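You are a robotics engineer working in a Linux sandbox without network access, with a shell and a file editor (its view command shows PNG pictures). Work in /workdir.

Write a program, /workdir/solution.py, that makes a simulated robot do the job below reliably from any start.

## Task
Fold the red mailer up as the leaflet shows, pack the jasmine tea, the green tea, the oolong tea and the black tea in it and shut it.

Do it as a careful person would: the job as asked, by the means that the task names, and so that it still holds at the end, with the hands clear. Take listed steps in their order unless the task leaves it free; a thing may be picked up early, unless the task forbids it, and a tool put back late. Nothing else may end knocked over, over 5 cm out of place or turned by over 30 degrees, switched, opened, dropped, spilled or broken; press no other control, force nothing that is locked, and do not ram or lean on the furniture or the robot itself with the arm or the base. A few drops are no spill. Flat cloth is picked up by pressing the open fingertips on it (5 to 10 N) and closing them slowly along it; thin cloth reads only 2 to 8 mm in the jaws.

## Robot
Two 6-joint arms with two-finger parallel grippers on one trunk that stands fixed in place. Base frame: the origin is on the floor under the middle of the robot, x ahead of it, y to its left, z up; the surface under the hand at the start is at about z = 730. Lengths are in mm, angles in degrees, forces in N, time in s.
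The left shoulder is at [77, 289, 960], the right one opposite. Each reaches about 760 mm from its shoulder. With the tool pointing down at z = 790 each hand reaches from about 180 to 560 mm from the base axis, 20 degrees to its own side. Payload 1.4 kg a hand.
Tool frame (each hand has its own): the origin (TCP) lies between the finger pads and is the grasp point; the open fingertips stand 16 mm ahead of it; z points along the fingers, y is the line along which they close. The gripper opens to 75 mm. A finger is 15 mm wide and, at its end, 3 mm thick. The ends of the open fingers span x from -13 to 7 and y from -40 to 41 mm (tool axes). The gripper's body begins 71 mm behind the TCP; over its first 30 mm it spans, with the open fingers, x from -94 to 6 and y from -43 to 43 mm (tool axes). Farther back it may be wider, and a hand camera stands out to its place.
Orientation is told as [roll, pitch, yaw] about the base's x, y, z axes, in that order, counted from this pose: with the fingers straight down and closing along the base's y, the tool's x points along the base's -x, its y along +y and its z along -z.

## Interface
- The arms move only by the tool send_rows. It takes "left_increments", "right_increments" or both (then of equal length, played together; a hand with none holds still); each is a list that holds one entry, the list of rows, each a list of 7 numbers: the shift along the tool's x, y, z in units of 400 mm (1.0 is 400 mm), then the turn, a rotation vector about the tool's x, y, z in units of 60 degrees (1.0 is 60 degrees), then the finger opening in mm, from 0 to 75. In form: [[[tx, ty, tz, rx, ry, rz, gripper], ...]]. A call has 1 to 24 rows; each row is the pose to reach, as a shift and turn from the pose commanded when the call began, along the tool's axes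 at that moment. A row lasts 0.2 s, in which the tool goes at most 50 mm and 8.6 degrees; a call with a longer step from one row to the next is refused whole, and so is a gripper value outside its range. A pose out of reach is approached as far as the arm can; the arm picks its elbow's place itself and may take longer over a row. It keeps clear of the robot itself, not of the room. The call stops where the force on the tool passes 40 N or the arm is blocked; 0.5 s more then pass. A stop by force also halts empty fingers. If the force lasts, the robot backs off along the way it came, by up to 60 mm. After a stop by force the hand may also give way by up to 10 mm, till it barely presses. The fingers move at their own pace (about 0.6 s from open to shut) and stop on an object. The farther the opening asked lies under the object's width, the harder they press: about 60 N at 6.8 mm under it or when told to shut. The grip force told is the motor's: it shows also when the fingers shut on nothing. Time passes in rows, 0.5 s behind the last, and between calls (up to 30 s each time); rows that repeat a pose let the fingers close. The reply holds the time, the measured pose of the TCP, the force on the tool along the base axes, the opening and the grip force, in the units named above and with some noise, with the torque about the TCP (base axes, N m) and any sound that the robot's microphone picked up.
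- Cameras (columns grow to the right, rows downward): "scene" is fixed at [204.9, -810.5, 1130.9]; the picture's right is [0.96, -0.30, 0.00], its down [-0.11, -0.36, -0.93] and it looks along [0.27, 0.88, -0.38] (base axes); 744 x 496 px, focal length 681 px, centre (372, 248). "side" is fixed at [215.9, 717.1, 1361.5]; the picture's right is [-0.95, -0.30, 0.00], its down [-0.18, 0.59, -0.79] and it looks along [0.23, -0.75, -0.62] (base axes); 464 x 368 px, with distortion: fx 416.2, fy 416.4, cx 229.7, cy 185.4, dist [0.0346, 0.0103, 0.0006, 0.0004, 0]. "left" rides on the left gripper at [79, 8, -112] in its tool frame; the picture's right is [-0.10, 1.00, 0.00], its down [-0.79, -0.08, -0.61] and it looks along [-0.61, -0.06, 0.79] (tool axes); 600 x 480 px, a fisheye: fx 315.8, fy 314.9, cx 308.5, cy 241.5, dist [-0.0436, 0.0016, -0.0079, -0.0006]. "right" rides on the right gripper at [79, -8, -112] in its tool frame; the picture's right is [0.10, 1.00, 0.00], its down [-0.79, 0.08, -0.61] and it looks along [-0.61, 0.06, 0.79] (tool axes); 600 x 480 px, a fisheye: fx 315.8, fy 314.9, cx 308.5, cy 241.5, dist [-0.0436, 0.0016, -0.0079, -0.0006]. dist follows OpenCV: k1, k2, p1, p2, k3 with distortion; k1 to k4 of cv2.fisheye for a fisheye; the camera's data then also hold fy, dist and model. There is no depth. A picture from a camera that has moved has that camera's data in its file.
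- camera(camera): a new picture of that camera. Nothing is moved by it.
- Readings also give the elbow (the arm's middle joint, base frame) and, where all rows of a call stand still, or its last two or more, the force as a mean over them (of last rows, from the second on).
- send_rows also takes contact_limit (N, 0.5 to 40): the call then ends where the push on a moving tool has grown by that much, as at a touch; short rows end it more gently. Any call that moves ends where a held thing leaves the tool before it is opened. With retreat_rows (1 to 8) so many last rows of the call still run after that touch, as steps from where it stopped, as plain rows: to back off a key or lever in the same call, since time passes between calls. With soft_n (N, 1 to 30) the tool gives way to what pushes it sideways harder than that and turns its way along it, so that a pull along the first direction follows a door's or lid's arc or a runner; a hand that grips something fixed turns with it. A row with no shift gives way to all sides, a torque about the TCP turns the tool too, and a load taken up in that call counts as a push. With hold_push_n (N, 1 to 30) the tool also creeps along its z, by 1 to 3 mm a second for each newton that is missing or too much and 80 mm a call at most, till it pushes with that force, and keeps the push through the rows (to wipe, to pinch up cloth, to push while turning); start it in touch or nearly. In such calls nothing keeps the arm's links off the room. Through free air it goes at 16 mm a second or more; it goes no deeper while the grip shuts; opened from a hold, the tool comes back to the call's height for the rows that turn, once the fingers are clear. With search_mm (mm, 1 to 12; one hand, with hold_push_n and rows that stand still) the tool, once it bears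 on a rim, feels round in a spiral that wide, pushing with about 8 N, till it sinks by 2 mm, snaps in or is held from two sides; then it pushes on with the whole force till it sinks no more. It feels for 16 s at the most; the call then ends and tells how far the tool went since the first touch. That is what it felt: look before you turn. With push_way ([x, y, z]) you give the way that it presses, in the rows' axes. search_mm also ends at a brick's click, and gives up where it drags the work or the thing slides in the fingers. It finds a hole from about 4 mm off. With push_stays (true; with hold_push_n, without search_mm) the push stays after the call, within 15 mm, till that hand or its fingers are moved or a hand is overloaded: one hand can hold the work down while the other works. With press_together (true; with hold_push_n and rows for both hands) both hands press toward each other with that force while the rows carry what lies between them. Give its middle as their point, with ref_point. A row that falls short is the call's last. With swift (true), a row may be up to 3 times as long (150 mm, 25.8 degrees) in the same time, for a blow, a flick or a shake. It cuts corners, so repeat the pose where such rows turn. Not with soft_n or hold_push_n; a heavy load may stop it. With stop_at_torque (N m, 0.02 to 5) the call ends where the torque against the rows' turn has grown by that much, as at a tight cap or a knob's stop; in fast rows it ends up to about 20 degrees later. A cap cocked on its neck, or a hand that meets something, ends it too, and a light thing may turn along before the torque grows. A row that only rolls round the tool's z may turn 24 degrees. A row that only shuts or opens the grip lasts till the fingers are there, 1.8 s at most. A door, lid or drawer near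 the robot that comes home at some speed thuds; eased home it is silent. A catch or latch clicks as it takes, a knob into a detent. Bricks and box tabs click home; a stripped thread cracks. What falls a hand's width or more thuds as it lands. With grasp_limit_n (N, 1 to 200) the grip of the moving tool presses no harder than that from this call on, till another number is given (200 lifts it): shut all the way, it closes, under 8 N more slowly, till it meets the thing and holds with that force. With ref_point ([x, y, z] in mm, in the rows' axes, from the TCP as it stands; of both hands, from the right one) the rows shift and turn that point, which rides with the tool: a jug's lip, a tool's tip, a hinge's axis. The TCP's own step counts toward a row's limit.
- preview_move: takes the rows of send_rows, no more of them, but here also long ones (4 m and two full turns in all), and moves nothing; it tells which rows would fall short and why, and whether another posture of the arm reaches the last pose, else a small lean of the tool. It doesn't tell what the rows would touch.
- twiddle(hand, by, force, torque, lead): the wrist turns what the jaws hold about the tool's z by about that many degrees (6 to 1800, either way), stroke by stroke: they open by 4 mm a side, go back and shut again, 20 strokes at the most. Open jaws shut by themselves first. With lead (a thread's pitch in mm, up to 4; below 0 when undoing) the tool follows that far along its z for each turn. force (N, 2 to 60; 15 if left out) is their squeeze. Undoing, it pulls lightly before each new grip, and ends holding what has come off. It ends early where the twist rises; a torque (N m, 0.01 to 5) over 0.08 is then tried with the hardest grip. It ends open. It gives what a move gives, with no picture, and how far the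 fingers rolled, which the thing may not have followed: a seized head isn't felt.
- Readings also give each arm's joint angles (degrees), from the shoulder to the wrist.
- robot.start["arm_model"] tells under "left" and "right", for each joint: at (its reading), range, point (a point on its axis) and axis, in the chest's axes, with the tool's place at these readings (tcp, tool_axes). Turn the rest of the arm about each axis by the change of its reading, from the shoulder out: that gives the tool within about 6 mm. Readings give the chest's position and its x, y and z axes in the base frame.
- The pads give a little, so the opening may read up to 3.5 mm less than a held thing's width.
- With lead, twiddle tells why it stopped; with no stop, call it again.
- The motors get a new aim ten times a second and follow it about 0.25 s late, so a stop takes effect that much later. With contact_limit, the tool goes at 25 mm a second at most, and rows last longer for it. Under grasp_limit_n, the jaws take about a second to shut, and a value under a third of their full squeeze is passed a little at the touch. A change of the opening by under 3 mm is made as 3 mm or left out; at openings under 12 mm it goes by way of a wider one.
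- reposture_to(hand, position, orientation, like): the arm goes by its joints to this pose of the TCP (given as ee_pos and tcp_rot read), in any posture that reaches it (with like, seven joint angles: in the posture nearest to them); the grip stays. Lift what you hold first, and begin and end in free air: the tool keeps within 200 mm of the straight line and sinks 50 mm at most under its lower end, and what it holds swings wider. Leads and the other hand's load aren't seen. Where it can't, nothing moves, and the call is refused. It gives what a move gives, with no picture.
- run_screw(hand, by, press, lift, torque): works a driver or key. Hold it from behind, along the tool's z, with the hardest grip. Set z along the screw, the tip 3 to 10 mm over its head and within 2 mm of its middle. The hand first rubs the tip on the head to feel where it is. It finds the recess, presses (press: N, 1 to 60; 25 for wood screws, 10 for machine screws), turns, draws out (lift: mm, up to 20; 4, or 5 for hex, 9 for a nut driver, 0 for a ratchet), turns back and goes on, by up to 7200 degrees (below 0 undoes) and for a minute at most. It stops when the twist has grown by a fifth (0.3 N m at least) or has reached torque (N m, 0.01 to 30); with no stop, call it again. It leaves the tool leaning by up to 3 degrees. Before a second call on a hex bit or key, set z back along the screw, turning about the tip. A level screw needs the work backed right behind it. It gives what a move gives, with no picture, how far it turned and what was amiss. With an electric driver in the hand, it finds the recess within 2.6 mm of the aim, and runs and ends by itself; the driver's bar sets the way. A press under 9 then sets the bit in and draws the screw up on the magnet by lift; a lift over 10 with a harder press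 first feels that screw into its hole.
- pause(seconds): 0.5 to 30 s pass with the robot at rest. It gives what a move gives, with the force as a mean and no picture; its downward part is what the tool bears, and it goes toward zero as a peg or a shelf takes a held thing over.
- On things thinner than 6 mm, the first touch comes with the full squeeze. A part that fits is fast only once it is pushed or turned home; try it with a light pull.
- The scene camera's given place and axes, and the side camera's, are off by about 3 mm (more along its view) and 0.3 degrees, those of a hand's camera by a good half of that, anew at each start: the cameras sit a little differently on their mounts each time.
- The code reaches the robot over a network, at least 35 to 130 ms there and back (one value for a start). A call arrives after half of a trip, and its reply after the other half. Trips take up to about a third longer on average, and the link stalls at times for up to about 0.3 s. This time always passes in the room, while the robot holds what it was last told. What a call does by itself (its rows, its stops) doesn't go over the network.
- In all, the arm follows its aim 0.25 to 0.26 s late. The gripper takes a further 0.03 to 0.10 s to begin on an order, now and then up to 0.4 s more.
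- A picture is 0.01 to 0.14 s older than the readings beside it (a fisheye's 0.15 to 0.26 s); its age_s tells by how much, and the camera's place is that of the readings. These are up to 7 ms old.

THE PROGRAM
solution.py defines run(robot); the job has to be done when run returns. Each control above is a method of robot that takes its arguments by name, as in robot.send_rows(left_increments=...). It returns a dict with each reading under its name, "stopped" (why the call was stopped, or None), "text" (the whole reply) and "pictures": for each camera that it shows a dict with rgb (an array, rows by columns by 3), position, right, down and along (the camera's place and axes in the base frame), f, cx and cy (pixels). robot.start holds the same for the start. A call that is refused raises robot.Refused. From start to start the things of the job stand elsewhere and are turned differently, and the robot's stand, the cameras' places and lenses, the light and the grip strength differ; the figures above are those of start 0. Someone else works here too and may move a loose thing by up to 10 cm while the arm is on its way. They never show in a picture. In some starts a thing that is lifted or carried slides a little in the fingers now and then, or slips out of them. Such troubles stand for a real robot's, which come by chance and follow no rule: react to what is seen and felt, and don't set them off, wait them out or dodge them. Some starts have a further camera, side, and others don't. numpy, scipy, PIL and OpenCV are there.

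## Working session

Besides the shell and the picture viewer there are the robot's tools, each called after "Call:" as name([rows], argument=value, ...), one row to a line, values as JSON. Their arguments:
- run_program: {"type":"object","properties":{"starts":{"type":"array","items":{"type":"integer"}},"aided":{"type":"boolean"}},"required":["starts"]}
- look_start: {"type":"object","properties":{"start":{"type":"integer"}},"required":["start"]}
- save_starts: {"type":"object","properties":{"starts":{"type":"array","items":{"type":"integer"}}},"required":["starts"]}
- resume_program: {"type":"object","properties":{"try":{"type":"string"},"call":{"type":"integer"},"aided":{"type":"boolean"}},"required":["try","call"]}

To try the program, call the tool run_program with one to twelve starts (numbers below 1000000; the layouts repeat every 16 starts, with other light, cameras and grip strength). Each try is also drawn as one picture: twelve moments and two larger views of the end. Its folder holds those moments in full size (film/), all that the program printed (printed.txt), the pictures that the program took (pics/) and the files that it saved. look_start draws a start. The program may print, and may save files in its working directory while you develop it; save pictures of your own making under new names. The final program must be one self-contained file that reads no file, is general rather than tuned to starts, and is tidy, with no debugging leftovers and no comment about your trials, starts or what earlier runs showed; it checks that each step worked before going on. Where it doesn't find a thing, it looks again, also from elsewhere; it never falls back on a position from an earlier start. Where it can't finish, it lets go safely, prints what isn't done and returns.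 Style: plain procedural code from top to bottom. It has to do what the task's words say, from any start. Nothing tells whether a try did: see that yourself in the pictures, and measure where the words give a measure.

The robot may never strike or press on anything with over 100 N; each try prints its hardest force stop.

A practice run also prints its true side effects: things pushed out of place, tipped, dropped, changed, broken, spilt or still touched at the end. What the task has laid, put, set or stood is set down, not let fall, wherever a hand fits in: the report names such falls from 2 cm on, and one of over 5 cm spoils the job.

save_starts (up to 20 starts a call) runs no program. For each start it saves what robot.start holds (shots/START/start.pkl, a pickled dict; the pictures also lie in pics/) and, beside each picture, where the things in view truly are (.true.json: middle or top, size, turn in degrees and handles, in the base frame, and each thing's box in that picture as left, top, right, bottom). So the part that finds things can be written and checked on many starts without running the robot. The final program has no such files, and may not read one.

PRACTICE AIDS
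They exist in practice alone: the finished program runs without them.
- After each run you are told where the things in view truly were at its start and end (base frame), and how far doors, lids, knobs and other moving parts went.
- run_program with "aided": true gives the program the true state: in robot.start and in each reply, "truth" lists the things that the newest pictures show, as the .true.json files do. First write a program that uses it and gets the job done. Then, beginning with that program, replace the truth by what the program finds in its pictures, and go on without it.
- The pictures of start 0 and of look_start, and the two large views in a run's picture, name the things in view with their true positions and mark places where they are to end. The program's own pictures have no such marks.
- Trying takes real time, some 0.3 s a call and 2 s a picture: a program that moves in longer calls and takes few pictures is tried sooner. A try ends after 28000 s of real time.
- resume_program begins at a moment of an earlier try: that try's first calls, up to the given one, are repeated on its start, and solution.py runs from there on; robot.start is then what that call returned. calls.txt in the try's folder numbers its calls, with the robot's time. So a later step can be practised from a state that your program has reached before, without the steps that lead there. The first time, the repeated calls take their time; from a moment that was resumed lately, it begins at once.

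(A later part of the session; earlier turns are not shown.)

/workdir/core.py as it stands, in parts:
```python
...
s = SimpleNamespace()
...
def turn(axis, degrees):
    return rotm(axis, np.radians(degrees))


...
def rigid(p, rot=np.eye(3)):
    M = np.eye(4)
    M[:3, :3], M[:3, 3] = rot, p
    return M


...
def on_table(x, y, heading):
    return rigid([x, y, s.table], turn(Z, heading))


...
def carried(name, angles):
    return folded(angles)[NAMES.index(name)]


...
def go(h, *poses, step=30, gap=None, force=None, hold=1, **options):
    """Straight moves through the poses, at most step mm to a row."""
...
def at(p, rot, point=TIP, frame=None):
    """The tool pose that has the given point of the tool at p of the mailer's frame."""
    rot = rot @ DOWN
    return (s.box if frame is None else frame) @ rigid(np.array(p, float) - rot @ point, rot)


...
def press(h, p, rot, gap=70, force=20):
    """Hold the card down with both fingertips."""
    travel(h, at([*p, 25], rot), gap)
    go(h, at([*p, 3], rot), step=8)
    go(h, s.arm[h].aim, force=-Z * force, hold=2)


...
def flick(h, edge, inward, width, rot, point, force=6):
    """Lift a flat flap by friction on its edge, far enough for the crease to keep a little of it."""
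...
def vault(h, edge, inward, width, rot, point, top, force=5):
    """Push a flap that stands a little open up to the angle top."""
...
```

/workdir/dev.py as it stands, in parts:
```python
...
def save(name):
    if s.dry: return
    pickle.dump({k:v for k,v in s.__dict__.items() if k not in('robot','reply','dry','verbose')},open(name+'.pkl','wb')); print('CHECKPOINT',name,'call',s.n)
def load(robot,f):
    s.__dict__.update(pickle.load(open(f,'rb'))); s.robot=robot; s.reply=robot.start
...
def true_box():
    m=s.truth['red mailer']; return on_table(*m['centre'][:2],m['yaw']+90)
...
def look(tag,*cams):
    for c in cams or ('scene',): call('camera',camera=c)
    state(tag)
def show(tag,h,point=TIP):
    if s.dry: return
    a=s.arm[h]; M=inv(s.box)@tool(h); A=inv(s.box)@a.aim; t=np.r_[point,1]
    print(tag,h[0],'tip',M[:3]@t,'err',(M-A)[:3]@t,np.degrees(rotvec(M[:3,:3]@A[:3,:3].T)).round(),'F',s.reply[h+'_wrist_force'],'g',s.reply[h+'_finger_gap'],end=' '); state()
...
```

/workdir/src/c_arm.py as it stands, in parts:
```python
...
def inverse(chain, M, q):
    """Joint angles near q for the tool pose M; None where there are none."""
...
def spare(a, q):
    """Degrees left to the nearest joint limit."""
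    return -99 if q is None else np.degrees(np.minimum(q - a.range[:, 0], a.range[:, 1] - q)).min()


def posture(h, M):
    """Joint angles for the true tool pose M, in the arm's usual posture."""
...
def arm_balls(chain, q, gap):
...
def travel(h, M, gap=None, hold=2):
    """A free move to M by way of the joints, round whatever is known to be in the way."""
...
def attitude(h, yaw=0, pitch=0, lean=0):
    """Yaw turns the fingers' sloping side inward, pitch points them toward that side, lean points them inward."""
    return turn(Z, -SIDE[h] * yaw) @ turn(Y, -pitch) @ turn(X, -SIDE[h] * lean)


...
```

```bash
cd /workdir; cat src/d_see.py src/e_job.py dev.py dry.py build.py
```

```text
# ---------------------------------------------------------------- seeing

def lens(picture, slope):
    """Distance from the picture's centre, in focal lengths, of a ray at this angle from the axis."""
    k = picture.get('dist')
    if picture.get('model') == 'fisheye':
        t = slope ** 2
        return slope * (1 + t * (k[0] + t * (k[1] + t * (k[2] + t * k[3]))))
    r = np.tan(np.minimum(slope, 1.2))
    return r if k is None else r * (1 + r ** 2 * (k[0] + r ** 2 * (k[1] + r ** 2 * k[4])))


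def project(picture, camera, points):
    q = (points - camera[:3, 3]) @ camera[:3, :3]
    r = np.hypot(q[..., 0], q[..., 1]) + 1e-9
    scale = lens(picture, np.minimum(np.arctan2(r, q[..., 2]), 1.5)) / r
    return q[..., :2] * scale[..., None] * [picture['f'], picture.get('fy', picture['f'])] + [picture['cx'], picture['cy']]


def sample(image, pixels, outside=0):
    pixels = np.clip(pixels, -50, 2000).astype(np.float32)
    return cv2.remap(image, pixels[..., 0], pixels[..., 1], cv2.INTER_LINEAR, borderValue=outside)


def in_view(picture, pixels):
    height, width = picture['rgb'].shape[:2]
    inside = (pixels > 6).all(-1) & (pixels < [width - 7, height - 7]).all(-1)
    return inside & ((norm(pixels - [picture['cx'], picture['cy']], axis=-1) < 290) | (picture.get('model') != 'fisheye'))


def hidden(eye, points, balls, margin):
    """Which of the points the balls hide from the eye."""
    ray = points - eye
    length = norm(ray, axis=1)[:, None]
    centre = balls[:, :3] - eye
    along = ray / length @ centre.T
    near = norm(centre, axis=1)
    size = balls[:, 3] * 1.3 + margin + near * .02
    return ((near > size + 25) & (along > 0) & (along < length + balls[:, 3]) & (near ** 2 - along ** 2 < size ** 2)).any(1)


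def snap(name, picture=None):
    """A picture with its camera's true pose, its redness, and the balls of the arms that may hide things."""
    picture = picture or call('camera', camera=name)['pictures'][name]
    rgb = picture['rgb'].astype(np.float32)
    red, green = rgb[..., 0], rgb[..., 1]
    camera = tool(name) @ s.arm[name].mount if name in HANDS else s.fixed[name]
    return SimpleNamespace(name=name, picture=picture, camera=camera, rgb=rgb, strength=red - 1.2 * green,
                           red=np.clip(((red - green) / (red + green + 8) - .2) / .22, 0, 1),
                           balls=np.vstack([balls_now(h) for h in HANDS]))


def cast(eye, rays, folds):
    """How far each ray runs (in lengths of itself) till it meets card; all in the mailer's frame."""
    origin = ((eye - folds[:, :3, 3])[:, None] @ folds[:, :3, :3])
    way = rays[None] @ folds[:, :3, :3]
    run = (1 - origin[..., 2]) / np.where(np.abs(way[..., 2]) < 1e-9, 1e-9, way[..., 2])
    i = np.clip(origin[..., :2] + way[..., :2] * run[..., None] + 450.5, 0, 899).astype(int)
    met = (LABEL[i[..., 0], i[..., 1]] == np.arange(len(folds))[:, None]) & (run > 0)
    return np.where(met, run, np.inf).min(0)


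def rim_in(folds, panel, points):
    return np.einsum('nij,nj->ni', folds[panel, :3, :3], points) + folds[panel, :3, 3]


def visible_rims(view, camera, box, folds):
    """The rim points that this view should show, as outlines against the background or as cut edges before other card."""
    local = inv(box) @ camera
    eye, axes = local[:3, 3], folds[RIM_PANEL, :3, :3]
    place = rim_in(folds, RIM_PANEL, RIM_POINT)
    ray = place - eye
    depth = norm(ray, axis=1)[:, None]
    outward = np.einsum('nij,nj->ni', axes, RIM_NORMAL)
    across = np.cross(ray, np.cross(outward, axes[:, :, 2]))
    across /= norm(across, axis=1)[:, None] + 1e-9
    across *= np.where((across * outward).sum(1) < 0, -1, 1)[:, None] * depth / view.picture['f']
    facing = -(ray * axes[:, :, 2]).sum(1) / depth[:, 0]
    behind = np.minimum(cast(eye, ray + 4 * across, folds), cast(eye, ray + 8 * across, folds))
    seen = (cast(eye, ray, folds) > 1 - 3 / depth[:, 0]) & in_view(view.picture, project(view.picture, local, place))
    seen &= ~hidden(camera[:3, 3], apply(box, place), view.balls, 2)
    outline = seen & np.isinf(behind) & np.isfinite(cast(eye, ray - 4 * across, folds))
    ridge = seen & ~outline & RIM_CUT & (behind > 1 + 8 / depth[:, 0]) & (-(ray * outward).sum(1) > .4 * depth[:, 0])
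    ridge &= depth[:, 0] < 1.1 * view.picture['f']
    k = np.flatnonzero(outline | ridge)
    points = RIM_POINT[k] + (np.sign(facing[k]) * outline[k])[:, None] * Z
    pixels = project(view.picture, local, rim_in(folds, RIM_PANEL[k], points))
    along = project(view.picture, local, place[k] + np.cross(outward, axes[:, :, 2])[k]) - project(view.picture, local, place[k])
    normal = along[:, ::-1] * [1, -1] / (norm(along, axis=1)[:, None] + 1e-9)
    normal *= np.sign(((project(view.picture, local, place[k] + across[k]) - project(view.picture, local, place[k])) * normal).sum(1))[:, None]
    return SimpleNamespace(panel=RIM_PANEL[k], points=points, pixels=pixels, normal=normal, ridge=ridge[k],
                           spacing=np.minimum(1, norm(along, axis=1)))


def match_rims(view, rims, reach):
    """Search up to reach pixels across each rim for where it really is."""
    steps = np.arange(-reach - 3, reach + 3.1, .5)
    across = rims.pixels[:, None] + rims.normal[:, None] * steps[None, :, None]
    red, strength = sample(view.red, across), sample(view.strength, across)
    inside, outside = strength[:, :-12], strength[:, 12:]
    drop = (strength[:, 4:-8] - strength[:, 8:-4]) / (np.abs(inside) + 10) * red[:, :-12] * (1 - np.minimum(red[:, 10:-2], red[:, 12:]))
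    dip = (np.minimum(inside, outside) - strength[:, 6:-6]) / (np.abs(inside + outside) / 2 + 10) * red[:, :-12] * red[:, 12:]
    score = np.where(rims.ridge[:, None], dip, drop)
    best = (score * np.exp(-.5 * (steps[6:-6] / reach) ** 2)).argmax(1)
    rows = np.arange(len(best))
    near = np.clip(best[:, None] + np.arange(-2, 3), 0, score.shape[1] - 1)
    weight = np.maximum(score[rows[:, None], near], 0) ** 2 + 1e-9
    rims.found = score[rows, best] > .14
    rims.target = rims.pixels + rims.normal * ((steps[6:-6][near] * weight).sum(1) / weight.sum(1))[:, None]


def fit_mailer(views, box, angles, place_sd, angle_sd, camera_sd, reaches):
    """Fit the mailer's place, the named crease angles and a small error of each camera to the rims in the pictures."""
    names = list(angle_sd)
    sd = np.r_[place_sd, [angle_sd[n] for n in names], np.tile(np.repeat(camera_sd, 3) * np.repeat([1, np.pi / 180], 3), len(views))]
    shared = 3 + len(names)

    def state(x):
        x = x * sd
        return (rigid([x[0], x[1], 0]) @ box @ rigid([0, 0, 0], turn(Z, x[2])),
                {**angles, **{n: angles.get(n, 0) + d for n, d in zip(names, x[3:])}},
                [v.camera @ twist(x[shared + 6 * i:shared + 6 * i + 6]) for i, v in enumerate(views)])

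    def misses(x):
        place, bent, cameras = state(x)
        folds = folded(bent)
        return np.concatenate([((project(v.picture, inv(place) @ c, rim_in(folds, r.panel, r.points)) - r.target) * r.normal).sum(1)
                               for v, c, r in zip(views, cameras, rims)])

    x = np.zeros(len(sd))
    for reach in reaches:
        place, bent, cameras = state(x)
        rims = [visible_rims(v, c, place, folded(bent)) for v, c in zip(views, cameras)]
        scale = np.concatenate([np.full(len(r.panel), reach if v.name in HANDS else max(3, reach / 2)) for v, r in zip(views, rims)])
        if len(scale) < 10:
            return SimpleNamespace(box=box, angles=angles, cameras=cameras, quality=0, count=0, cov=np.diag(sd ** 2), sd=angle_sd, agree={})
        for v, r in zip(views, rims):
            r.found, r.target = np.zeros(0, bool), np.zeros((0, 2))
            if len(r.panel):
                match_rims(v, r, reach if v.name in HANDS else max(3, reach // 2))
        found, spacing, panel = (np.concatenate([getattr(r, key) for r in rims]) for key in ('found', 'spacing', 'panel'))
        e = misses(x)
        J = np.stack([(misses(x + d) - e) / 1e-3 for d in np.eye(len(x)) * 1e-3], 1)
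        change = np.zeros(len(x))
        for _ in range(6):
            left = e + J @ change
            weight = found * spacing / ((scale / 3) ** 2 + left ** 2) / 2
            H = J.T @ (J * weight[:, None]) + np.eye(len(x))
            change = -np.linalg.solve(H, J.T @ (weight * e) + x)
        x = x + change
    place, bent, cameras = state(x)
    good = found & (np.abs(misses(x)) < 2)
    cov = inv(H) * np.outer(sd, sd)
    return SimpleNamespace(box=place, angles=bent, cameras=cameras, quality=good.mean(), count=good.sum(), cov=cov,
                           sd={n: cov[3 + i, 3 + i] ** .5 for i, n in enumerate(names)},
                           agree={n: (good[panel == k].sum(), (panel == k).sum()) for k, n in enumerate(NAMES)})


def top_view(view, image, height, step=4):
    """An image of a view laid out on a level plane ahead of the robot; NaN where the view does not show it."""
    grid = np.stack(np.meshgrid(np.arange(0, 960., step), np.arange(-720, 720., step), [height], indexing='ij'), -1)[:, :, 0]
    pixels = project(view.picture, view.camera, grid)
    out = sample(image, pixels)
    out[~in_view(view.picture, pixels) | hidden(view.camera[:3, 3], grid.reshape(-1, 3), view.balls, 8).reshape(grid.shape[:2])] = np.nan
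    return out


def find_blank(views):
    """The place of the flat blank that explains most of the red in the views, and the share of it that is seen."""
    votes = np.array([top_view(v, v.red * 2 - 1, s.table) for v in views])
    votes = (np.nansum(votes, 0) / np.maximum(1, np.isfinite(votes).sum(0))).astype(np.float32)
    shape = (LABEL < 255) - .7 * ((LABEL == 255) & (FAR.min(0) < 24))
    best = (-1, None)
    for angle in range(0, 360, 4):
        offsets = np.stack(np.meshgrid(*[np.arange(-80, 81.) * 4] * 2, indexing='ij'), -1) @ turn(Z, angle)[:2, :2]
        i = np.clip(offsets + 450.5, 0, 899).astype(int)
        score = cv2.filter2D(votes, -1, shape[i[..., 0], i[..., 1]].astype(np.float32), borderType=cv2.BORDER_CONSTANT)[45:165]
        row, column = np.unravel_index(score.argmax(), score.shape)
        if score.max() > best[0]:
            best = (score.max(), on_table((row + 45) * 4, column * 4 - 720, angle))
    return best[1], best[0] * 16 / np.abs(shape).sum()


def sight(name):
    """Measure where a camera is over the flat blank, for the calibration."""
    view = snap(name)
    known = sum(seen[0] == name for seen in s.sightings) > 1 or name not in HANDS
    fit = fit_mailer([view], s.box, {}, (.01, .01, .01), {}, (10, 4), (16, 10, 6, 4, 3) if known else (44, 36, 28, 20, 14, 10, 6, 4, 3))
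    if fit.quality < .7 or fit.count < 70:
        return False
    noise = np.diag(np.repeat([.6, .003], 3) ** 2) + fit.cov[3:, 3:]
    s.sightings.append((name, s.arm[name].q if name in HANDS else camera_pose(view.picture), inv(s.box) @ fit.cameras[0],
                        inv(np.linalg.cholesky(noise))))
    return True


def calibrate():
    """Joint offsets, base and camera mount of each arm, the fixed cameras and the blank's place, from all sightings."""
    sd = np.r_[[.035] * 6, [2] * 3, [.007] * 3, [1.5] * 3, [.003] * 3]

    def model(h, x):
        a, x = s.arm[h], x * sd
        foot = rigid(a.read.points[0])
        return corrected(a.read, x[:6], foot @ twist(x[6:12]) @ inv(foot)), a.told_mount @ twist(x[12:])

    def place(x):
        return rigid(x[36:39]) @ s.box @ rigid([0, 0, 0], turn(Z, x[39]))

    def errors(x):
        models = {L: model(L, x[:18]), R: model(R, x[18:36])}
        out = [x[:36], x[36:] / 20]
        for name, where, seen, whiten in s.sightings:
            told = forward(models[name][0], where)[0] @ models[name][1] if name in HANDS else where
            D = inv(place(x) @ seen) @ told
            e = np.r_[D[:3, 3], rotvec(D)]
            out.append(whiten @ e if name in HANDS else e / [4, 4, 8, .007, .007, .007])
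        return np.concatenate(out)

    x = least_squares(errors, np.zeros(40), loss='soft_l1', f_scale=2, ftol=1e-4).x
    s.box = place(x)
    s.table = s.box[2, 3]
    for h, part in zip(HANDS, (x[:18], x[18:36])):
        a = s.arm[h]
        a.true, a.mount = model(h, part)
        a.aim = forward(a.true, a.aim_q)[0]
    for name, _, seen, _ in s.sightings:
        if name not in HANDS:
            s.fixed[name] = s.box @ seen
    return np.abs(errors(x)[40:]).max()


# ---------------------------------------------------------------- basic moves

def park(h):
    travel(h, rigid([340, SIDE[h] * 390, 930], turn(Y, -20) @ turn(X, -SIDE[h] * 20) @ DOWN))


def press(h, p, rot, gap=70, force=20):
    """Hold the card down with both fingertips."""
    travel(h, at([*p, 25], rot), gap)
    go(h, at([*p, 3], rot), step=8)
    go(h, s.arm[h].aim, force=-Z * force, hold=2)


def unpress(h):
    go(h, backed(s.arm[h].aim, up=8), force=np.zeros(3), hold=0)
    go(h, backed(s.arm[h].aim, up=22), hold=0)


def grip(h, force):
    go(h, s.arm[h].aim, gap=[0], hold=3, grasp_limit_n=force)
    return s.reply[h + '_finger_gap']


def meet_edge(h, edge, inward, rot, point, force):
    """Put the shut fingertips on the table beside a flap and bring them to bear on its edge."""
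    go(h, at(edge - 14 * inward + 12 * Z, rot, point), gap=0, force=np.zeros(3))
    go(h, at(edge - 10 * inward, rot, point), step=6, force=-2 * Z)
    go(h, at(edge + inward, rot, point), step=3, hold=2, force=force * s.box[:3, :3] @ inward - 2 * Z)


def flick(h, edge, inward, width, rot, point, force=6):
    """Lift a flat flap by friction on its edge, far enough for the crease to keep a little of it."""
    meet_edge(h, edge, inward, rot, point, force)
    push, angles = s.box[:3, :3] @ inward, (9, 18, 27, 36)
    follow(h, [at(edge + inward * (1 + width * (1 - cos(a))) + Z * (width * sin(a) + 2), rot, point) for a in angles],
           forces=[force * push * cos(a) + Z * (2 - .6 * force * sin(a)) for a in angles], hold=0)
    go(h, at(edge - 12 * inward + Z * width * cos(54), rot, point), force=np.zeros(3), step=15, hold=0)


def vault(h, edge, inward, width, rot, point, top, force=5):
    """Push a flap that stands a little open up to the angle top."""
    meet_edge(h, edge, inward, rot, point, force)
    push = s.box[:3, :3] @ inward
    for angles in ([6, 12, 18], [24, 30, 37, 45], np.linspace(55, top, 4)):
        follow(h, [at(edge + inward * (1 + width * (1 - cos(a))) + Z * (np.interp(a, [0, 45, 90], [1, .9, .6]) * width * sin(a) + 2), rot, point)
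                   for a in angles],
               forces=[np.interp(a, [15, 60], [force, 1]) * (push * cos(a) - .7 * Z * sin(a)) + Z * np.interp(a, [15, 45], [1.5, 0])
                       for a in angles], hold=0)


# ---------------------------------------------------------------- the steps

def find_and_calibrate():
    s.box, _ = find_blank([snap(c, s.robot.start['pictures'][c]) for c in s.fixed])
    for h in HANDS:
        park(h)
    views = [snap(c) for c in s.fixed]
    s.box = fit_mailer(views, find_blank(views)[0], {}, (10, 10, 4), {}, (3, .3), (12, 8, 6, 6)).box
    for c in s.fixed:
        sight(c)
    for h in HANDS:
        for x, y, z, yaw, pitch, lean in ((430, 150, 860, -10, 15, 40), (440, 60, 830, 10, 20, 0), (400, -20, 820, 45, 40, 5),
                                          (330, 60, 830, 95, 5, 0), (430, 70, 810, 90, 42, -5), (450, 140, 810, 30, 0, 25)):
            travel(h, at([x, SIDE[h] * y, z], attitude(h, yaw, pitch, lean), frame=np.eye(4)), 60, hold=3)
            if sight(h) and len(s.sightings) % 2 == 0:
                calibrate()
        park(h)
    return calibrate()

"development helpers: checkpoints, truth, dry runs"
import pickle,sys,os,time,traceback
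import core
from core import *
np.set_printoptions(precision=1,suppress=True,linewidth=200)
s.n=0; s.truth={}; s.dry=False; s.verbose=False
SHORT={'front wall':'front','back wall':'back','tuck flap':'tuck'}
def short(n):
    n=n[len('red mailer '):]
    return SHORT.get(n,n.replace(' wall top',' top').replace(' wall','').replace('lid wing','wing'))
def take(r):
    for t in r.get('truth') or []: s.truth[t['name']]=t; t['call']=s.n
_call=core.call
def call(name,**kw):
    if s.dry: return None
    s.n+=1
    try: r=_call(name,**kw)
    except Trouble: raise
    take(r)
    if name!='camera':
        for l in r['text'].split('\n'):
            if not (l.startswith(('left_','right_','clock','chest')) or 'allow a turn' in l): print('  !',s.n,l)
    return r
core.call=call
def save(name):
    if s.dry: return
    pickle.dump({k:v for k,v in s.__dict__.items() if k not in('robot','reply','dry','verbose')},open(name+'.pkl','wb')); print('CHECKPOINT',name,'call',s.n)
def load(robot,f):
    s.__dict__.update(pickle.load(open(f,'rb'))); s.robot=robot; s.reply=robot.start
def true_angles(): return {short(n):t['now'] for n,t in s.truth.items() if 'now' in t}
def true_box():
    m=s.truth['red mailer']; return on_table(*m['centre'][:2],m['yaw']+90)
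def true_teas(): return {n:rigid([*t['centre'][:2],t['centre'][2]-10],turn(Z,t['yaw'])) for n,t in s.truth.items() if n.endswith(' tea')}
def state(tag=''):
    if s.dry: return print(tag)
    m=s.truth.get('red mailer')
    if m: print(tag,'T',*np.int32(m['centre'][:2]),int(wrap(m['yaw']+90)),m.get('tilt') or '',' '.join('%s%s%d'%(''.join(w[0] for w in short(n).split()) if ' ' in short(n) else short(n),'=' if t['call']==s.n else '~',round(t['now'])) for n,t in s.truth.items() if abs(t.get('now',0))>1))
def look(tag,*cams):
    for c in cams or ('scene',): call('camera',camera=c)
    state(tag)
def show(tag,h,point=TIP):
    if s.dry: return
    a=s.arm[h]; M=inv(s.box)@tool(h); A=inv(s.box)@a.aim; t=np.r_[point,1]
    print(tag,h[0],'tip',M[:3]@t,'err',(M-A)[:3]@t,np.degrees(rotvec(M[:3,:3]@A[:3,:3].T)).round(),'F',s.reply[h+'_wrist_force'],'g',s.reply[h+'_finger_gap'],end=' '); state()
def guarded(main):
    def run(robot):
        try: main(robot)
        except Trouble as e: print('ERR',e,[(f.name,f.lineno) for f in traceback.extract_tb(sys.exc_info()[2])][1:]); look('end',L,R,'scene')
    return run
def make_dry():
    s.dry=True
    def send(commands,gaps,**kw):
        for h,C in commands.items():
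            a=s.arm[h]; q=a.motors; worst={}; m=99; other=balls_now(OTHER[h]); F=folded(s.angles)
            for M,g in zip(C,gaps[h]):
                q=inverse(a.read,M,q); m=min(m,spare(a,q))
            for q,g in zip(s.last_q,gaps[h]):
                b=arm_balls(a.true,q,g); r=room(b[b[:,3]>4],other,F)
                for k,v in r.items(): worst[k]=min(worst.get(k,999),v)
            a.q=a.motors=q; a.gap=g; a.command=C[-1]
            st=[f for f in traceback.extract_stack() if f.name not in('send','follow','go','travel')][-1]
            bad={k:round(v) for k,v in worst.items() if v<(12 if k not in('table','mailer') else 2)}
            if m<8 or bad or s.verbose: print('   ',st.name,st.lineno,h,'marg %.0f'%m,np.degrees(q).round(),bad)
    core.send=send; _follow=core.follow
    def follow(h,path,gaps=None,forces=None,hold=1,**kw):
        a=s.arm[h]; q=a.aim_q; s.last_q=[]
        for M in path:
            q=inverse(a.true,M,q)
            if q is None: break
            s.last_q.append(q)
        _follow(h,path,gaps,forces,hold,**kw)
    core.follow=follow; globals()['follow']=follow
    def rest(h,lift=0):
        a=s.arm[h]; a.command=forward(a.read,a.motors)[0]; a.aim,a.aim_q,a.force,a.way,a.lost=tool(h),a.q,np.zeros(3),np.zeros(6),False
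    core.rest=rest
import sys,pickle,json; sys.path.insert(0,'/workdir')
import dev; dev.make_dry()
from dev import s
k=sys.argv[1] if len(sys.argv)>1 else 6; s.verbose=len(sys.argv)>2
import solution
class R: start=pickle.load(open(f'/workdir/shots/{k}/start.pkl','rb'))
R.start['truth']=json.load(open(f'/workdir/shots/{k}/pics/000_scene.true.json'))['things']
solution.run(R)
import glob
src=''.join(open(f).read() for f in sorted(glob.glob('/workdir/src/[a-z]_*.py')))
open('/workdir/core.py','w').write(src)
```

View /workdir/start0/pics/000_scene.png

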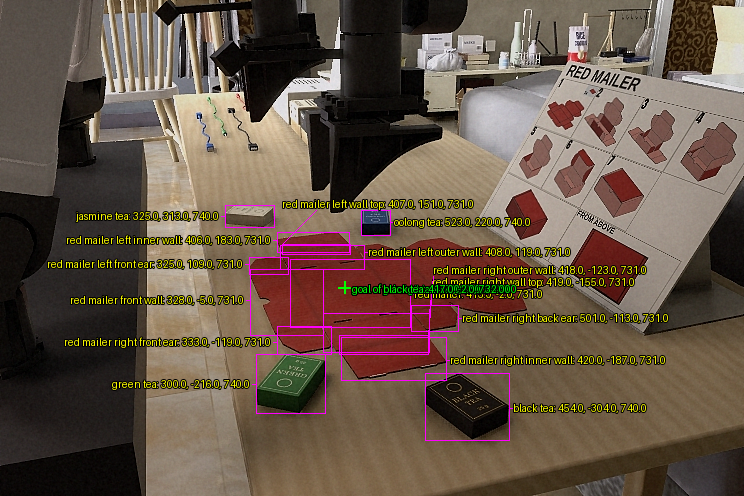

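Call:
resume_program(try="039_start6", call=64, aided=true)

```text
start 6: the program ran to its end; ended at 137 s after 35 calls; force stops 0; side effects: present is still touched; present front is still touched; picture: runs/041_start6/film.png
truly, at the start (base frame, mm): red mailer middle [377.0, -31.0, 731.0], turned -88.0 degrees; jasmine tea middle [469.0, 258.0, 740.0], turned -90.0 degrees; red mailer inside top [381.0, -31.0, 732.0], turned -88.0 degrees; green tea middle [577.0, -320.0, 740.0], turned -141.0 degrees; oolong tea middle [625.0, 261.0, 740.0], turned 128.0 degrees; black tea middle [279.0, -320.0, 740.0], turned -158.0 degrees; red mailer right outer wall middle [381.0, -153.0, 731.0], turned to -0.0 degrees (shut 90.0, open 0.0); red mailer right wall top middle [382.0, -185.0, 731.0], turned to 0.0 degrees (shut 90.0, open 0.0); red mailer right front ear middle [296.0, -148.0, 731.0], turned to -0.0 degrees (shut 90.0, open 0.0); red mailer right inner wall middle [383.0, -216.0, 731.0], turned to 0.0 degrees (shut 90.0, open 0.0); red mailer left front ear middle [289.0, 80.0, 731.0], turned to -0.0 degrees (shut 90.0, open 0.0); red mailer right back ear middle [464.0, -142.0, 731.0], turned to 0.0 degrees (shut 90.0, open 0.0); red mailer front wall middle [291.0, -34.0, 731.0], turned to 0.0 degrees (shut 90.0, open 0.0); red mailer left outer wall middle [373.0, 90.0, 731.0], turned to -0.0 degrees (shut 90.0, open 0.0); red mailer left wall top middle [371.0, 122.0, 731.0], turned to 0.0 degrees (shut 90.0, open 0.0); red mailer back wall middle [462.0, -28.0, 731.0], turned to -0.0 degrees (shut 90.0, open 0.0)
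truly, at the end (base frame, mm): red mailer middle [379.0, -12.0, 731.0], turned -110.0 degrees; jasmine tea middle [469.0, 258.0, 740.0], turned -90.0 degrees; red mailer inside top [383.0, -14.0, 732.0], turned -110.0 degrees; green tea middle [577.0, -320.0, 740.0], turned -141.0 degrees; oolong tea middle [625.0, 261.0, 740.0], turned 128.0 degrees; black tea middle [279.0, -320.0, 740.0], turned -158.0 degrees; red mailer front wall middle [299.0, 16.0, 731.0], turned to 0.0 degrees (shut 90.0, open 0.0); red mailer left front ear middle [339.0, 123.0, 731.0], turned to 0.2 degrees (shut 90.0, open 0.0); red mailer left outer wall middle [420.0, 102.0, 731.0], turned to 0.0 degrees (shut 90.0, open 0.0); red mailer back wall middle [453.0, -39.0, 751.0], turned to 42.3 degrees (shut 90.0, open 0.0); red mailer right lid wing middle [474.0, -156.0, 812.0], turned to 12.5 degrees (shut 90.0, open 0.0); red mailer left wall top middle [431.0, 132.0, 731.0], turned to -0.0 degrees (shut 90.0, open 0.0); red mailer right back ear middle [405.0, -138.0, 761.0], turned to 36.5 degrees (shut 90.0, open 0.0); red mailer left back ear middle [490.0, 69.0, 750.0], turned to 0.1 degrees (shut 90.0, open 0.0); red mailer right front ear middle [262.0, -91.0, 731.0], turned to 0.0 degrees (shut 90.0, open 0.0); red mailer left inner wall middle [442.0, 162.0, 731.0], turned to -0.0 degrees (shut 90.0, open 0.0)
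truly, parts that move: red mailer right outer wall turns from 90 (shut) to 0 (open) degrees: -0 at the start, -0 to -0 on the way, 0 at the end; red mailer right wall top turns from 90 (shut) to 0 (open) degrees: 0 at the start, 0 to 0 on the way, -0 at the end; red mailer right front ear turns from 90 (shut) to 0 (open) degrees: -0 at the start, -0 to -0 on the way, 0 at the end; red mailer right inner wall turns from 90 (shut) to 0 (open) degrees: 0 at the start, 0 to 0 on the way, -0 at the end; red mailer left front ear turns from 90 (shut) to 0 (open) degrees: -0 at the start, -0 to 0.2 on the way, 0.2 at the end; red mailer right back ear turns from 90 (shut) to 0 (open) degrees: 0 at the start, 0 to 59 on the way, 36.5 at the end; red mailer front wall turns from 90 (shut) to 0 (open) degrees: 0 at the start, 0 to 0.1 on the way, 0 at the end; red mailer left outer wall turns from 90 (shut) to 0 (open) degrees: -0 at the start, -0 to 0.1 on the way, 0 at the end
1.7
grip r tip [  89.9 -101.8   19. ] err [-2.1  0.9 -1.6] [1. 0. 0.] F [7.5, -0.3, -1.3] g 1.7  T 384 -9 -16  rbe=54
crank r tip [  45.9 -103.9   36.5] err [-2.9 -2.9 -5.4] [-1.  1. -0.] F [2.4, -0.1, 2.6] g 1.7  T 381 -10 -18  rbe=59 back=69
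down r tip [  74.  -115.9   22.8] err [-6.5 -3.7 -5.2] [-1.  3. -1.] F [-7.1, 1.8, 3.5] g 1.7  T 381 -10 -18  rbe=16 back=34
 T 381 -10 -18  rbe=36 back=26
 T 381 -10 -18  rbe=36 back=26
CHECKPOINT c4 call 77
1.7
wing r tip [ 155.5 -104.3   68.3] err [-1.1 -0.6 -2.5] [0. 0. 0.] F [0.0, -0.5, 0.2] g 1.7  T 381 -10 -18  rbe=36 back=31 rw=24
80 r tip [  66.6 -102.2  121.7] err [ 0.5  1.  -1.4] [-1. -1.  1.] F [6.8, 2.8, -2.6] g 2.0  T 381 -10 -18  rbe=36 back=79 rw=25 lid=3
 T 381 -10 -18  rbe=36 back=79 rw=25 lid=3
CHECKPOINT c5 call 83
104 r tip [  50.1 -103.2  122.8] err [8.4 0.  0.6] [-1. -3. -0.] F [8.1, 2.6, -4.2] g 2.0  T 380 -12 -19  rbe=36 back=88 rw=25 lid=-4
 T 380 -12 -19  rbe=36 back=88 rw=25 lid=-4
128 r tip [  39.6 -102.5  121.9] err [19.8  0.7 10.4] [-1. -6. -1.] F [5.2, 0.3, 3.4] g 2.2  T 380 -12 -19  rbe=36 back=94 rw=26 lid=-5
 T 380 -12 -19  rbe=36 back=94 rw=26 lid=-5
168 r tip [  44.3 -100.   121.5] err [45.8  3.2 44. ] [  4. -12.  -4.] F [0.4, -7.8, 10.3] g 2.0  T 380 -12 -19  rbe=36 back=85 rw=29 lid=6
 T 380 -12 -19  rbe=36 back=85 rw=29 lid=6
90 r tip [  58.  -105.5  121.4] err [ 2.1 -2.3 -2.6] [-1. -1. -0.] F [-4.2, 0.0, -0.1] g 1.7  T 379 -12 -20  rbe=36 back=82 rw=24 lid=-1
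 T 379 -12 -20  rbe=36 back=82 rw=24 lid=-1
 T 379 -12 -20  rbe=36 back=42 rw=12 lid~2
CHECKPOINT c6 call 99
```

```bash
cd /workdir; ls runs/041_start6/pics; cat tmp/sc.sh; cat tmp/mont.py
```

```text
081_scene.json
081_scene.png
095_scene.json
095_scene.png
097_right.json
097_right.png
103_right.json
103_right.png
104_scene.json
104_scene.png
106_right.json
106_right.png
107_scene.json
107_scene.png
109_right.json
109_right.png
110_scene.json
110_scene.png
112_right.json
112_right.png
113_scene.json
113_scene.png
115_right.json
115_right.png
116_scene.json
116_scene.png
119_right.json
119_right.png
120_scene.json
120_scene.png
#!/bin/bash
# sc.sh run cam from count [mont args]
d=$(ls -d /workdir/runs/$1* | head -1); c=$2; f=$3; n=$4; shift 4
python /workdir/tmp/mont.py $(ls $d/pics/*_$c.png | tail -n +$f | head -$n) "$@"
import sys,cv2,numpy as np
def mont(files,out,cols=2,w=None,crop=None,scale=1,gamma=None):
    ims=[]
    for f in files:
        im=cv2.imread(f) if isinstance(f,str) else f
        if crop: im=im[crop[1]:crop[3],crop[0]:crop[2]]
        if gamma: im=(255*(im/255.)**gamma).astype(np.uint8)
        if scale!=1: im=cv2.resize(im,None,fx=scale,fy=scale,interpolation=cv2.INTER_CUBIC if scale>1 else cv2.INTER_AREA)
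        im=im.copy()
        if isinstance(f,str): cv2.putText(im,f.split('/')[-1][:-4],(3,14),0,.5,(0,255,255),1)
        ims.append(im)
    H=max(i.shape[0] for i in ims);W=max(i.shape[1] for i in ims)
    rows=(len(ims)+cols-1)//cols
    o=np.zeros((H*rows,W*cols,3),np.uint8)
    for k,i in enumerate(ims): o[k//cols*H:k//cols*H+i.shape[0],k%cols*W:k%cols*W+i.shape[1]]=i
    cv2.imwrite(out,o)
if __name__=='__main__':
    import argparse
    a=argparse.ArgumentParser();a.add_argument('f',nargs='+');a.add_argument('-o',default='/workdir/tmp/m.png');a.add_argument('-c',type=int,default=2);a.add_argument('-s',type=float,default=1);a.add_argument('-k',type=int,nargs=4);a.add_argument('-g',type=float)
    a=a.parse_args();mont(a.f,a.o,a.c,crop=a.k,scale=a.s,gamma=a.g)
```

View /workdir/runs/041_start6/film.png

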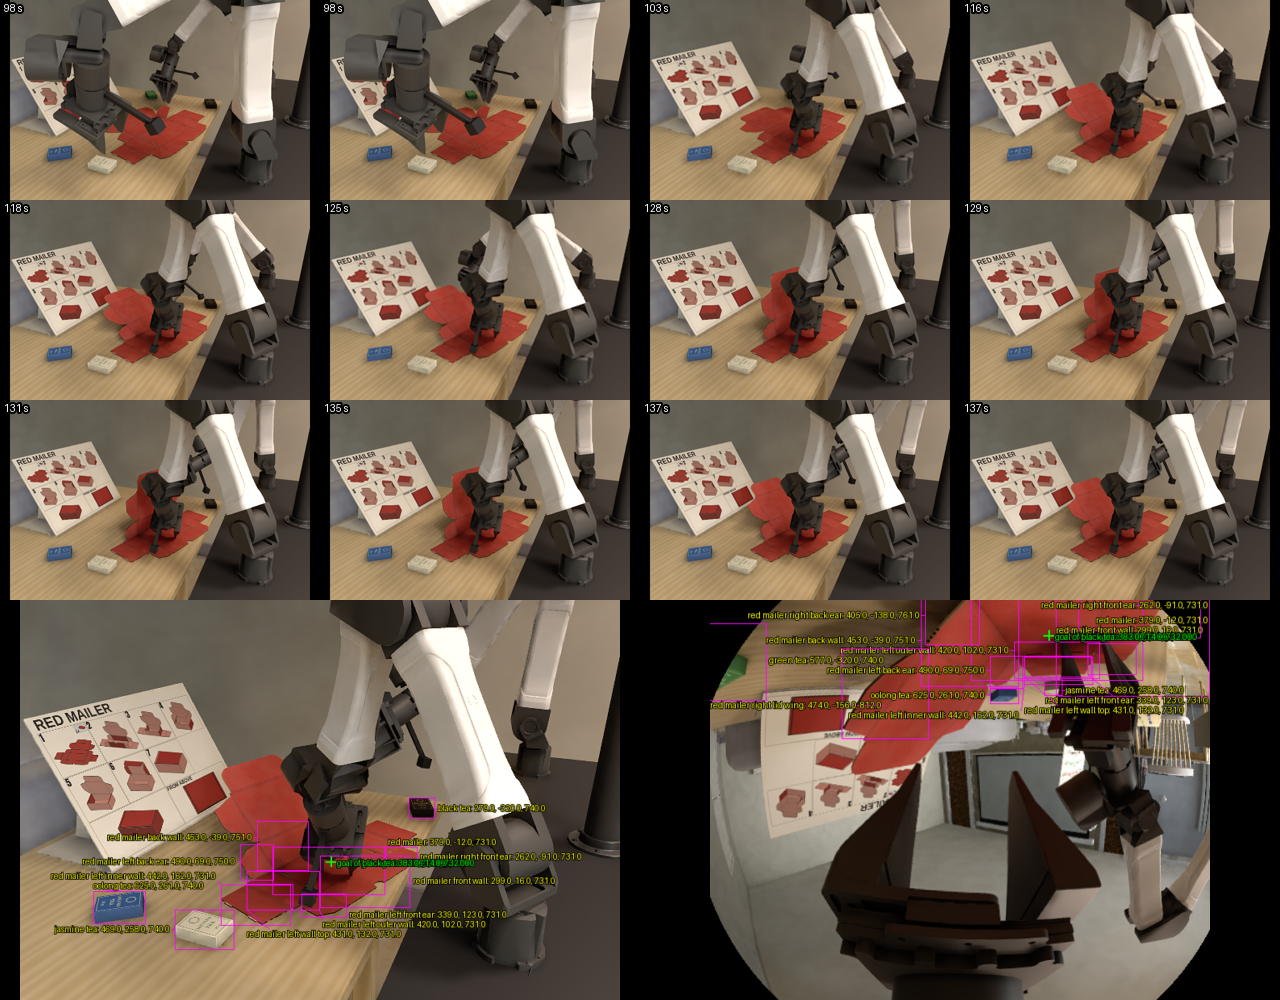

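```bash
cd /workdir; cat tmp/opt.py; cat > tmp/crank.py <<'E'
import sys,pickle; sys.path.insert(0,'/workdir')
from dev import *
s.__dict__.update(pickle.load(open('runs/041_start6/c4.pkl','rb')))
def flap(name,angles,a,hinge,r,p,flip=False):
    return at([a,-hinge-r,1],turn(X,90)@turn(Y,-p)@turn(Z,180*flip),(2,0,16),s.box@carried(name,angles))
A=s.arm[R]
for bx in ((385,-7,-16),(385,-7,0),(400,0,-30)):
  s.box=on_table(*bx)
  for flip in (0,1):
    for a,p in ((178,-22),(190,-35),(190,-45),(190,0)):
        q=None; out=[]
        for b,g in ((28,25),(60,15),(90,5),(120,0),(140,-3),(150,-3),(157,-3),(163,-3)):
            M=flap('right wing',{'back':b,'right wing':g},a,82,28,p,flip)
            q=posture(R,M) if q is None else inverse(A.true,M,q)
            if q is None: out.append('--'); continue
            B=arm_balls(A.true,q,2); B=B[B[:,3]>5]
            h=B[:,2]-B[:,3]-s.table
            st=(np.hypot(np.maximum(B[:,0]-170,0),np.maximum(B[:,2]-850,0))-B[:,3]).min()
            out.append('%d:m%d h%d s%d'%(b,spare(A,q),h.min(),st))
        print(bx,flip,a,p,' | '.join(out), None if q is None else np.degrees(q).round())
E
python tmp/crank.py
```

```text
import sys,pickle; sys.path.insert(0,'/workdir')
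import dev; dev.make_dry()
from dev import *
class Rb: start=pickle.load(open('/workdir/shots/6/start.pkl','rb'))
begin(Rb); s.box=on_table(385,-5,-15)
def evalp(h,M,ang,gap,rmin=3.2):
    a=s.arm[h]; q=posture(h,M); m=spare(a,q)
    if q is None: return m,{'ik':-99},None
    b=arm_balls(a.true,q,gap); b=b[b[:,3]>rmin]; P=apply(inv(s.box),b[:,:3])
    d=dict(zip(NAMES,(card_distance(P,folded(ang))-b[:,3]).min(1))); d['tab']=(P[:,2]-b[:,3]).min()
    d['plat']=(np.hypot(np.maximum(b[:,0]-170,0),np.maximum(b[:,2]-850,0))-b[:,3]).min()
    return m,d,np.c_[P,b[:,3]]
def worst(d): k=min(d,key=d.get); return k,round(float(d[k]))
(385, -7, -16) 0 178 -22 28:m31 h69 s224 | 60:m31 h86 s181 | 90:m31 h74 s154 | 120:m6 h62 s73 | 140:m-30 h48 s11 | 150:m-55 h34 s-19 | 157:m-64 h14 s-42 | 163:m-68 h-3 s-42 [  44.   96.  162. -157.   82.  -76.]
(385, -7, -16) 0 190 -35 -- | 60:m38 h127 s205 | 90:m42 h123 s158 | 120:m9 h103 s75 | 140:m-3 h79 s3 | 150:m-38 h48 s-17 | 157:m-52 h25 s-31 | 163:m-58 h4 s-42 [  65.   87.  165. -147.  115.  -71.]
(385, -7, -16) 0 190 -45 -- | 60:m36 h133 s224 | 90:m50 h150 s165 | 120:m15 h126 s76 | 140:m1 h88 s7 | 150:m-12 h54 s-13 | 157:m-30 h29 s-31 | 163:m-40 h7 s-42 [  73.   75.  164. -128.  132.  -66.]
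(385, -7, -16) 0 190 0 28:m33 h62 s195 | 60:m21 h44 s137 | 90:m-11 h29 s71 | 120:m-36 h23 s2 | 140:m-51 h18 s-32 | 150:m-61 h11 s-42 | 157:m-65 h5 s-42 | 163:m-67 h-9 s-42 [  19.   96.  156. -156.   36.  -76.]
(385, -7, -16) 1 178 -22 28:m-50 h42 s225 | 60:m-38 h55 s161 | 90:m-18 h52 s103 | 120:m-2 h35 s30 | 140:m-19 h9 s-18 | 150:m-36 h-6 s-41 | 157:m-45 h-17 s-42 | 163:m-51 h-27 s-42 [  12.   89.  154. -139.   50.   98.]
(385, -7, -16) 1 190 -35 28:m-31 h63 s243 | 60:m-22 h90 s184 | 90:m-8 h87 s133 | 120:m0 h69 s64 | 140:m-20 h35 s8 | 150:m-46 h13 s-27 | 157:m-58 h-1 s-42 | 163:m-64 h-15 s-42 [  27.   96.  161. -152.   78.  100.]
(385, -7, -16) 1 190 -45 28:m-22 h74 s217 | 60:m-15 h107 s198 | 90:m-6 h107 s135 | 120:m-1 h88 s75 | 140:m-12 h49 s19 | 150:m-46 h24 s-19 | 157:m-59 h6 s-39 | 163:m-66 h-8 s-42 [  41.   97.  163. -154.  101.  103.]
(385, -7, -16) 1 190 0 28:m-88 h19 s134 | 60:m-79 h26 s73 | 90:m-63 h32 s54 | 120:m-36 h9 s30 | 140:m-33 h-10 s14 | 150:m-36 h-22 s2 | 157:m-38 h-30 s-9 | 163:m-39 h-36 s-17 [   6.   84.  143. -128.   23.  101.]
(385, -7, 0) 0 178 -22 -- | 60:m26 h86 s255 | 90:m23 h74 s205 | 120:m25 h62 s113 | 140:m10 h48 s44 | 150:m-16 h34 s-4 | 157:m-35 h14 s-37 | 163:m-47 h-3 s-42 [  12.   82.  160. -135.   35.  -88.]
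(385, -7, 0) 0 190 -35 -- | 60:m20 h127 s243 | 90:m36 h123 s214 | 120:m23 h103 s114 | 140:m3 h79 s34 | 150:m-28 h48 s11 | 157:m-51 h25 s-24 | 163:m-62 h4 s-42 [  28.   91.  165. -151.   64.  -83.]
(385, -7, 0) 0 190 -45 -- | 60:m0 h133 s215 | 90:m46 h150 s219 | 120:m24 h126 s115 | 140:m2 h88 s31 | 150:m-24 h54 s7 | 157:m-50 h29 s-24 | 163:m-62 h7 s-42 [  43.   89.  166. -150.   87.  -80.]
(385, -7, 0) 0 190 0 28:m25 h62 s237 | 60:m15 h44 s214 | 90:m0 h30 s144 | 120:m-62 h23 s86 | 140:m-84 h18 s55 | 150:m-102 h-11 s33 | 157:m-112 h-33 s19 | 163:m-120 h-51 s11 [   1.   90.  121. -209.   -1.   17.]
(385, -7, 0) 1 178 -22 28:m-27 h42 s222 | 60:m-9 h55 s225 | 90:m14 h52 s197 | 120:m21 h35 s133 | 140:m21 h9 s73 | 150:m13 h-6 s36 | 157:m-1 h-17 s21 | 163:m-12 h-27 s11 [   0.   71.  146. -101.   24.   83.]
(385, -7, 0) 1 190 -35 -- | 60:m0 h90 s245 | 90:m16 h87 s196 | 120:m24 h69 s126 | 140:m17 h35 s53 | 150:m-1 h13 s6 | 157:m-19 h-1 s-18 | 163:m-32 h-15 s-29 [   3.   76.  156. -121.   39.   87.]
(385, -7, 0) 1 190 -45 -- | 60:m2 h107 s249 | 90:m15 h107 s197 | 120:m21 h88 s121 | 140:m11 h49 s50 | 150:m-10 h24 s0 | 157:m-31 h6 s-34 | 163:m-44 h-8 s-42 [   9.   81.  161. -133.   55.   90.]
(385, -7, 0) 1 190 0 28:m-68 h19 s210 | 60:m-66 h26 s155 | 90:m-66 h32 s132 | 120:m-74 h-14 s129 | 140:m-69 h-35 s91 | 150:m-82 h-55 s65 | 157:m-90 h-68 s52 | 163:m-97 h-78 s43 [   1.   93.   99. -185.   -1.  192.]
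(400, 0, -30) 0 178 -22 28:m34 h69 s173 | 60:m39 h86 s131 | 90:m18 h74 s109 | 120:m2 h62 s62 | 140:m-27 h48 s2 | 150:m-40 h34 s-30 | 157:m-46 h14 s-42 | 163:m-50 h-3 s-42 [  68.   82.  159. -138.  119.  -69.]
(400, 0, -30) 0 190 -35 28:m34 h79 s209 | 60:m43 h127 s153 | 90:m30 h123 s110 | 120:m9 h103 s58 | 140:m5 h79 s3 | 150:m-5 h48 s-19 | 157:m-16 h25 s-31 | 163:m-24 h4 s-42 [  78.   66.  157. -112.  141.  -62.]
(400, 0, -30) 0 190 -45 28:m13 h80 s214 | 60:m47 h133 s172 | 90:m40 h150 s120 | 120:m18 h126 s55 | 140:m13 h88 s11 | 150:m15 h54 s-14 | 157:m11 h29 s-31 | 163:m1 h7 s-31 [ 81.  56. 153. -87. 152. -52.]
(400, 0, -30) 0 190 0 28:m42 h62 s151 | 60:m4 h44 s83 | 90:m-23 h30 s31 | 120:m-50 h23 s-7 | 140:m-63 h18 s-35 | 150:m-68 h11 s-42 | 157:m-69 h5 s-42 | 163:m-69 h-9 s-42 [  49.   96.  156. -158.   79.  -73.]
(400, 0, -30) 1 178 -22 28:m-49 h42 s163 | 60:m-62 h55 s89 | 90:m-84 h52 s41 | 120:m-104 h35 s-7 | 140:m-119 h9 s-37 | 150:m-126 h-6 s-42 | 157:m-131 h-17 s-42 | 163:m-136 h-27 s-42 [  37.   94.  155. -149.   88. -255.]
(400, 0, -30) 1 190 -35 28:m-51 h63 s214 | 60:m-45 h90 s148 | 90:m-31 h87 s98 | 120:m-19 h69 s43 | 140:m-30 h35 s-7 | 150:m-45 h13 s-31 | 157:m-52 h-1 s-42 | 163:m-56 h-15 s-42 [  57.   90.  160. -144.  121.  110.]
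(400, 0, -30) 1 190 -45 28:m-38 h74 s226 | 60:m-36 h107 s161 | 90:m-28 h107 s99 | 120:m-22 h88 s51 | 140:m-15 h49 s-2 | 150:m-23 h24 s-31 | 157:m-33 h6 s-31 | 163:m-39 h-8 s-42 [  68.   79.  162. -128.  140.  118.]
(400, 0, -30) 1 190 0 28:m-21 h19 s72 | 60:m-38 h26 s18 | 90:m-61 h31 s1 | 120:m-91 h9 s-20 | 140:m-113 h-10 s-33 | 150:m-123 h-22 s-41 | 157:m-130 h-30 s-42 | 163:m-136 h-36 s-42 [  21.   91.  147. -143.   51. -255.]
```

```bash
cd /workdir; cat > solution.py <<'E'
import sys; sys.path.insert(0,'/workdir')
from dev import *
def flap(name,angles,a,hinge,r,p):
    return at([a,-hinge-r,1],turn(X,90)@turn(Y,-p),(2,0,16),s.box@carried(name,angles))
@guarded
def run(robot):
    load(robot,'/workdir/runs/039_start6/c3.pkl')
    s.gauge=rigid([4.5,-.6,0]); s.box=s.gauge@true_box(); s.box=s.box@rigid([0,0,0],turn(Z,.4))
    press(L,(22,22),attitude(L,90,35),50,25)
    rot=attitude(R,90); edge=np.array([-114.5,24,0]); pt=(2,3,16)
    travel(R,at(edge+[-14,0,30],rot,pt),0)
    flick(R,edge,X,58.5,rot,pt,7); show('flick',R); look('',R)
    vault(R,edge,X,58.5,rot,pt,70,6); show('vault',R)
    go(R,at(edge+[-20,0,50],rot,pt),force=np.zeros(3)); look('',R,'scene'); save('c4')
E
python dry.py 6 v
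```

```text
    press 743 left marg 33 [ 32.  47.  90.  35.  58. -73.] {}
    press 744 left marg 45 [ 32.  50.  91.  31.  58. -73.] {}
    press 745 left marg 45 [ 32.  50.  91.  31.  58. -73.] {}
ERR no free way for the right hand [('run', 11), ('travel', 483)]
end
```

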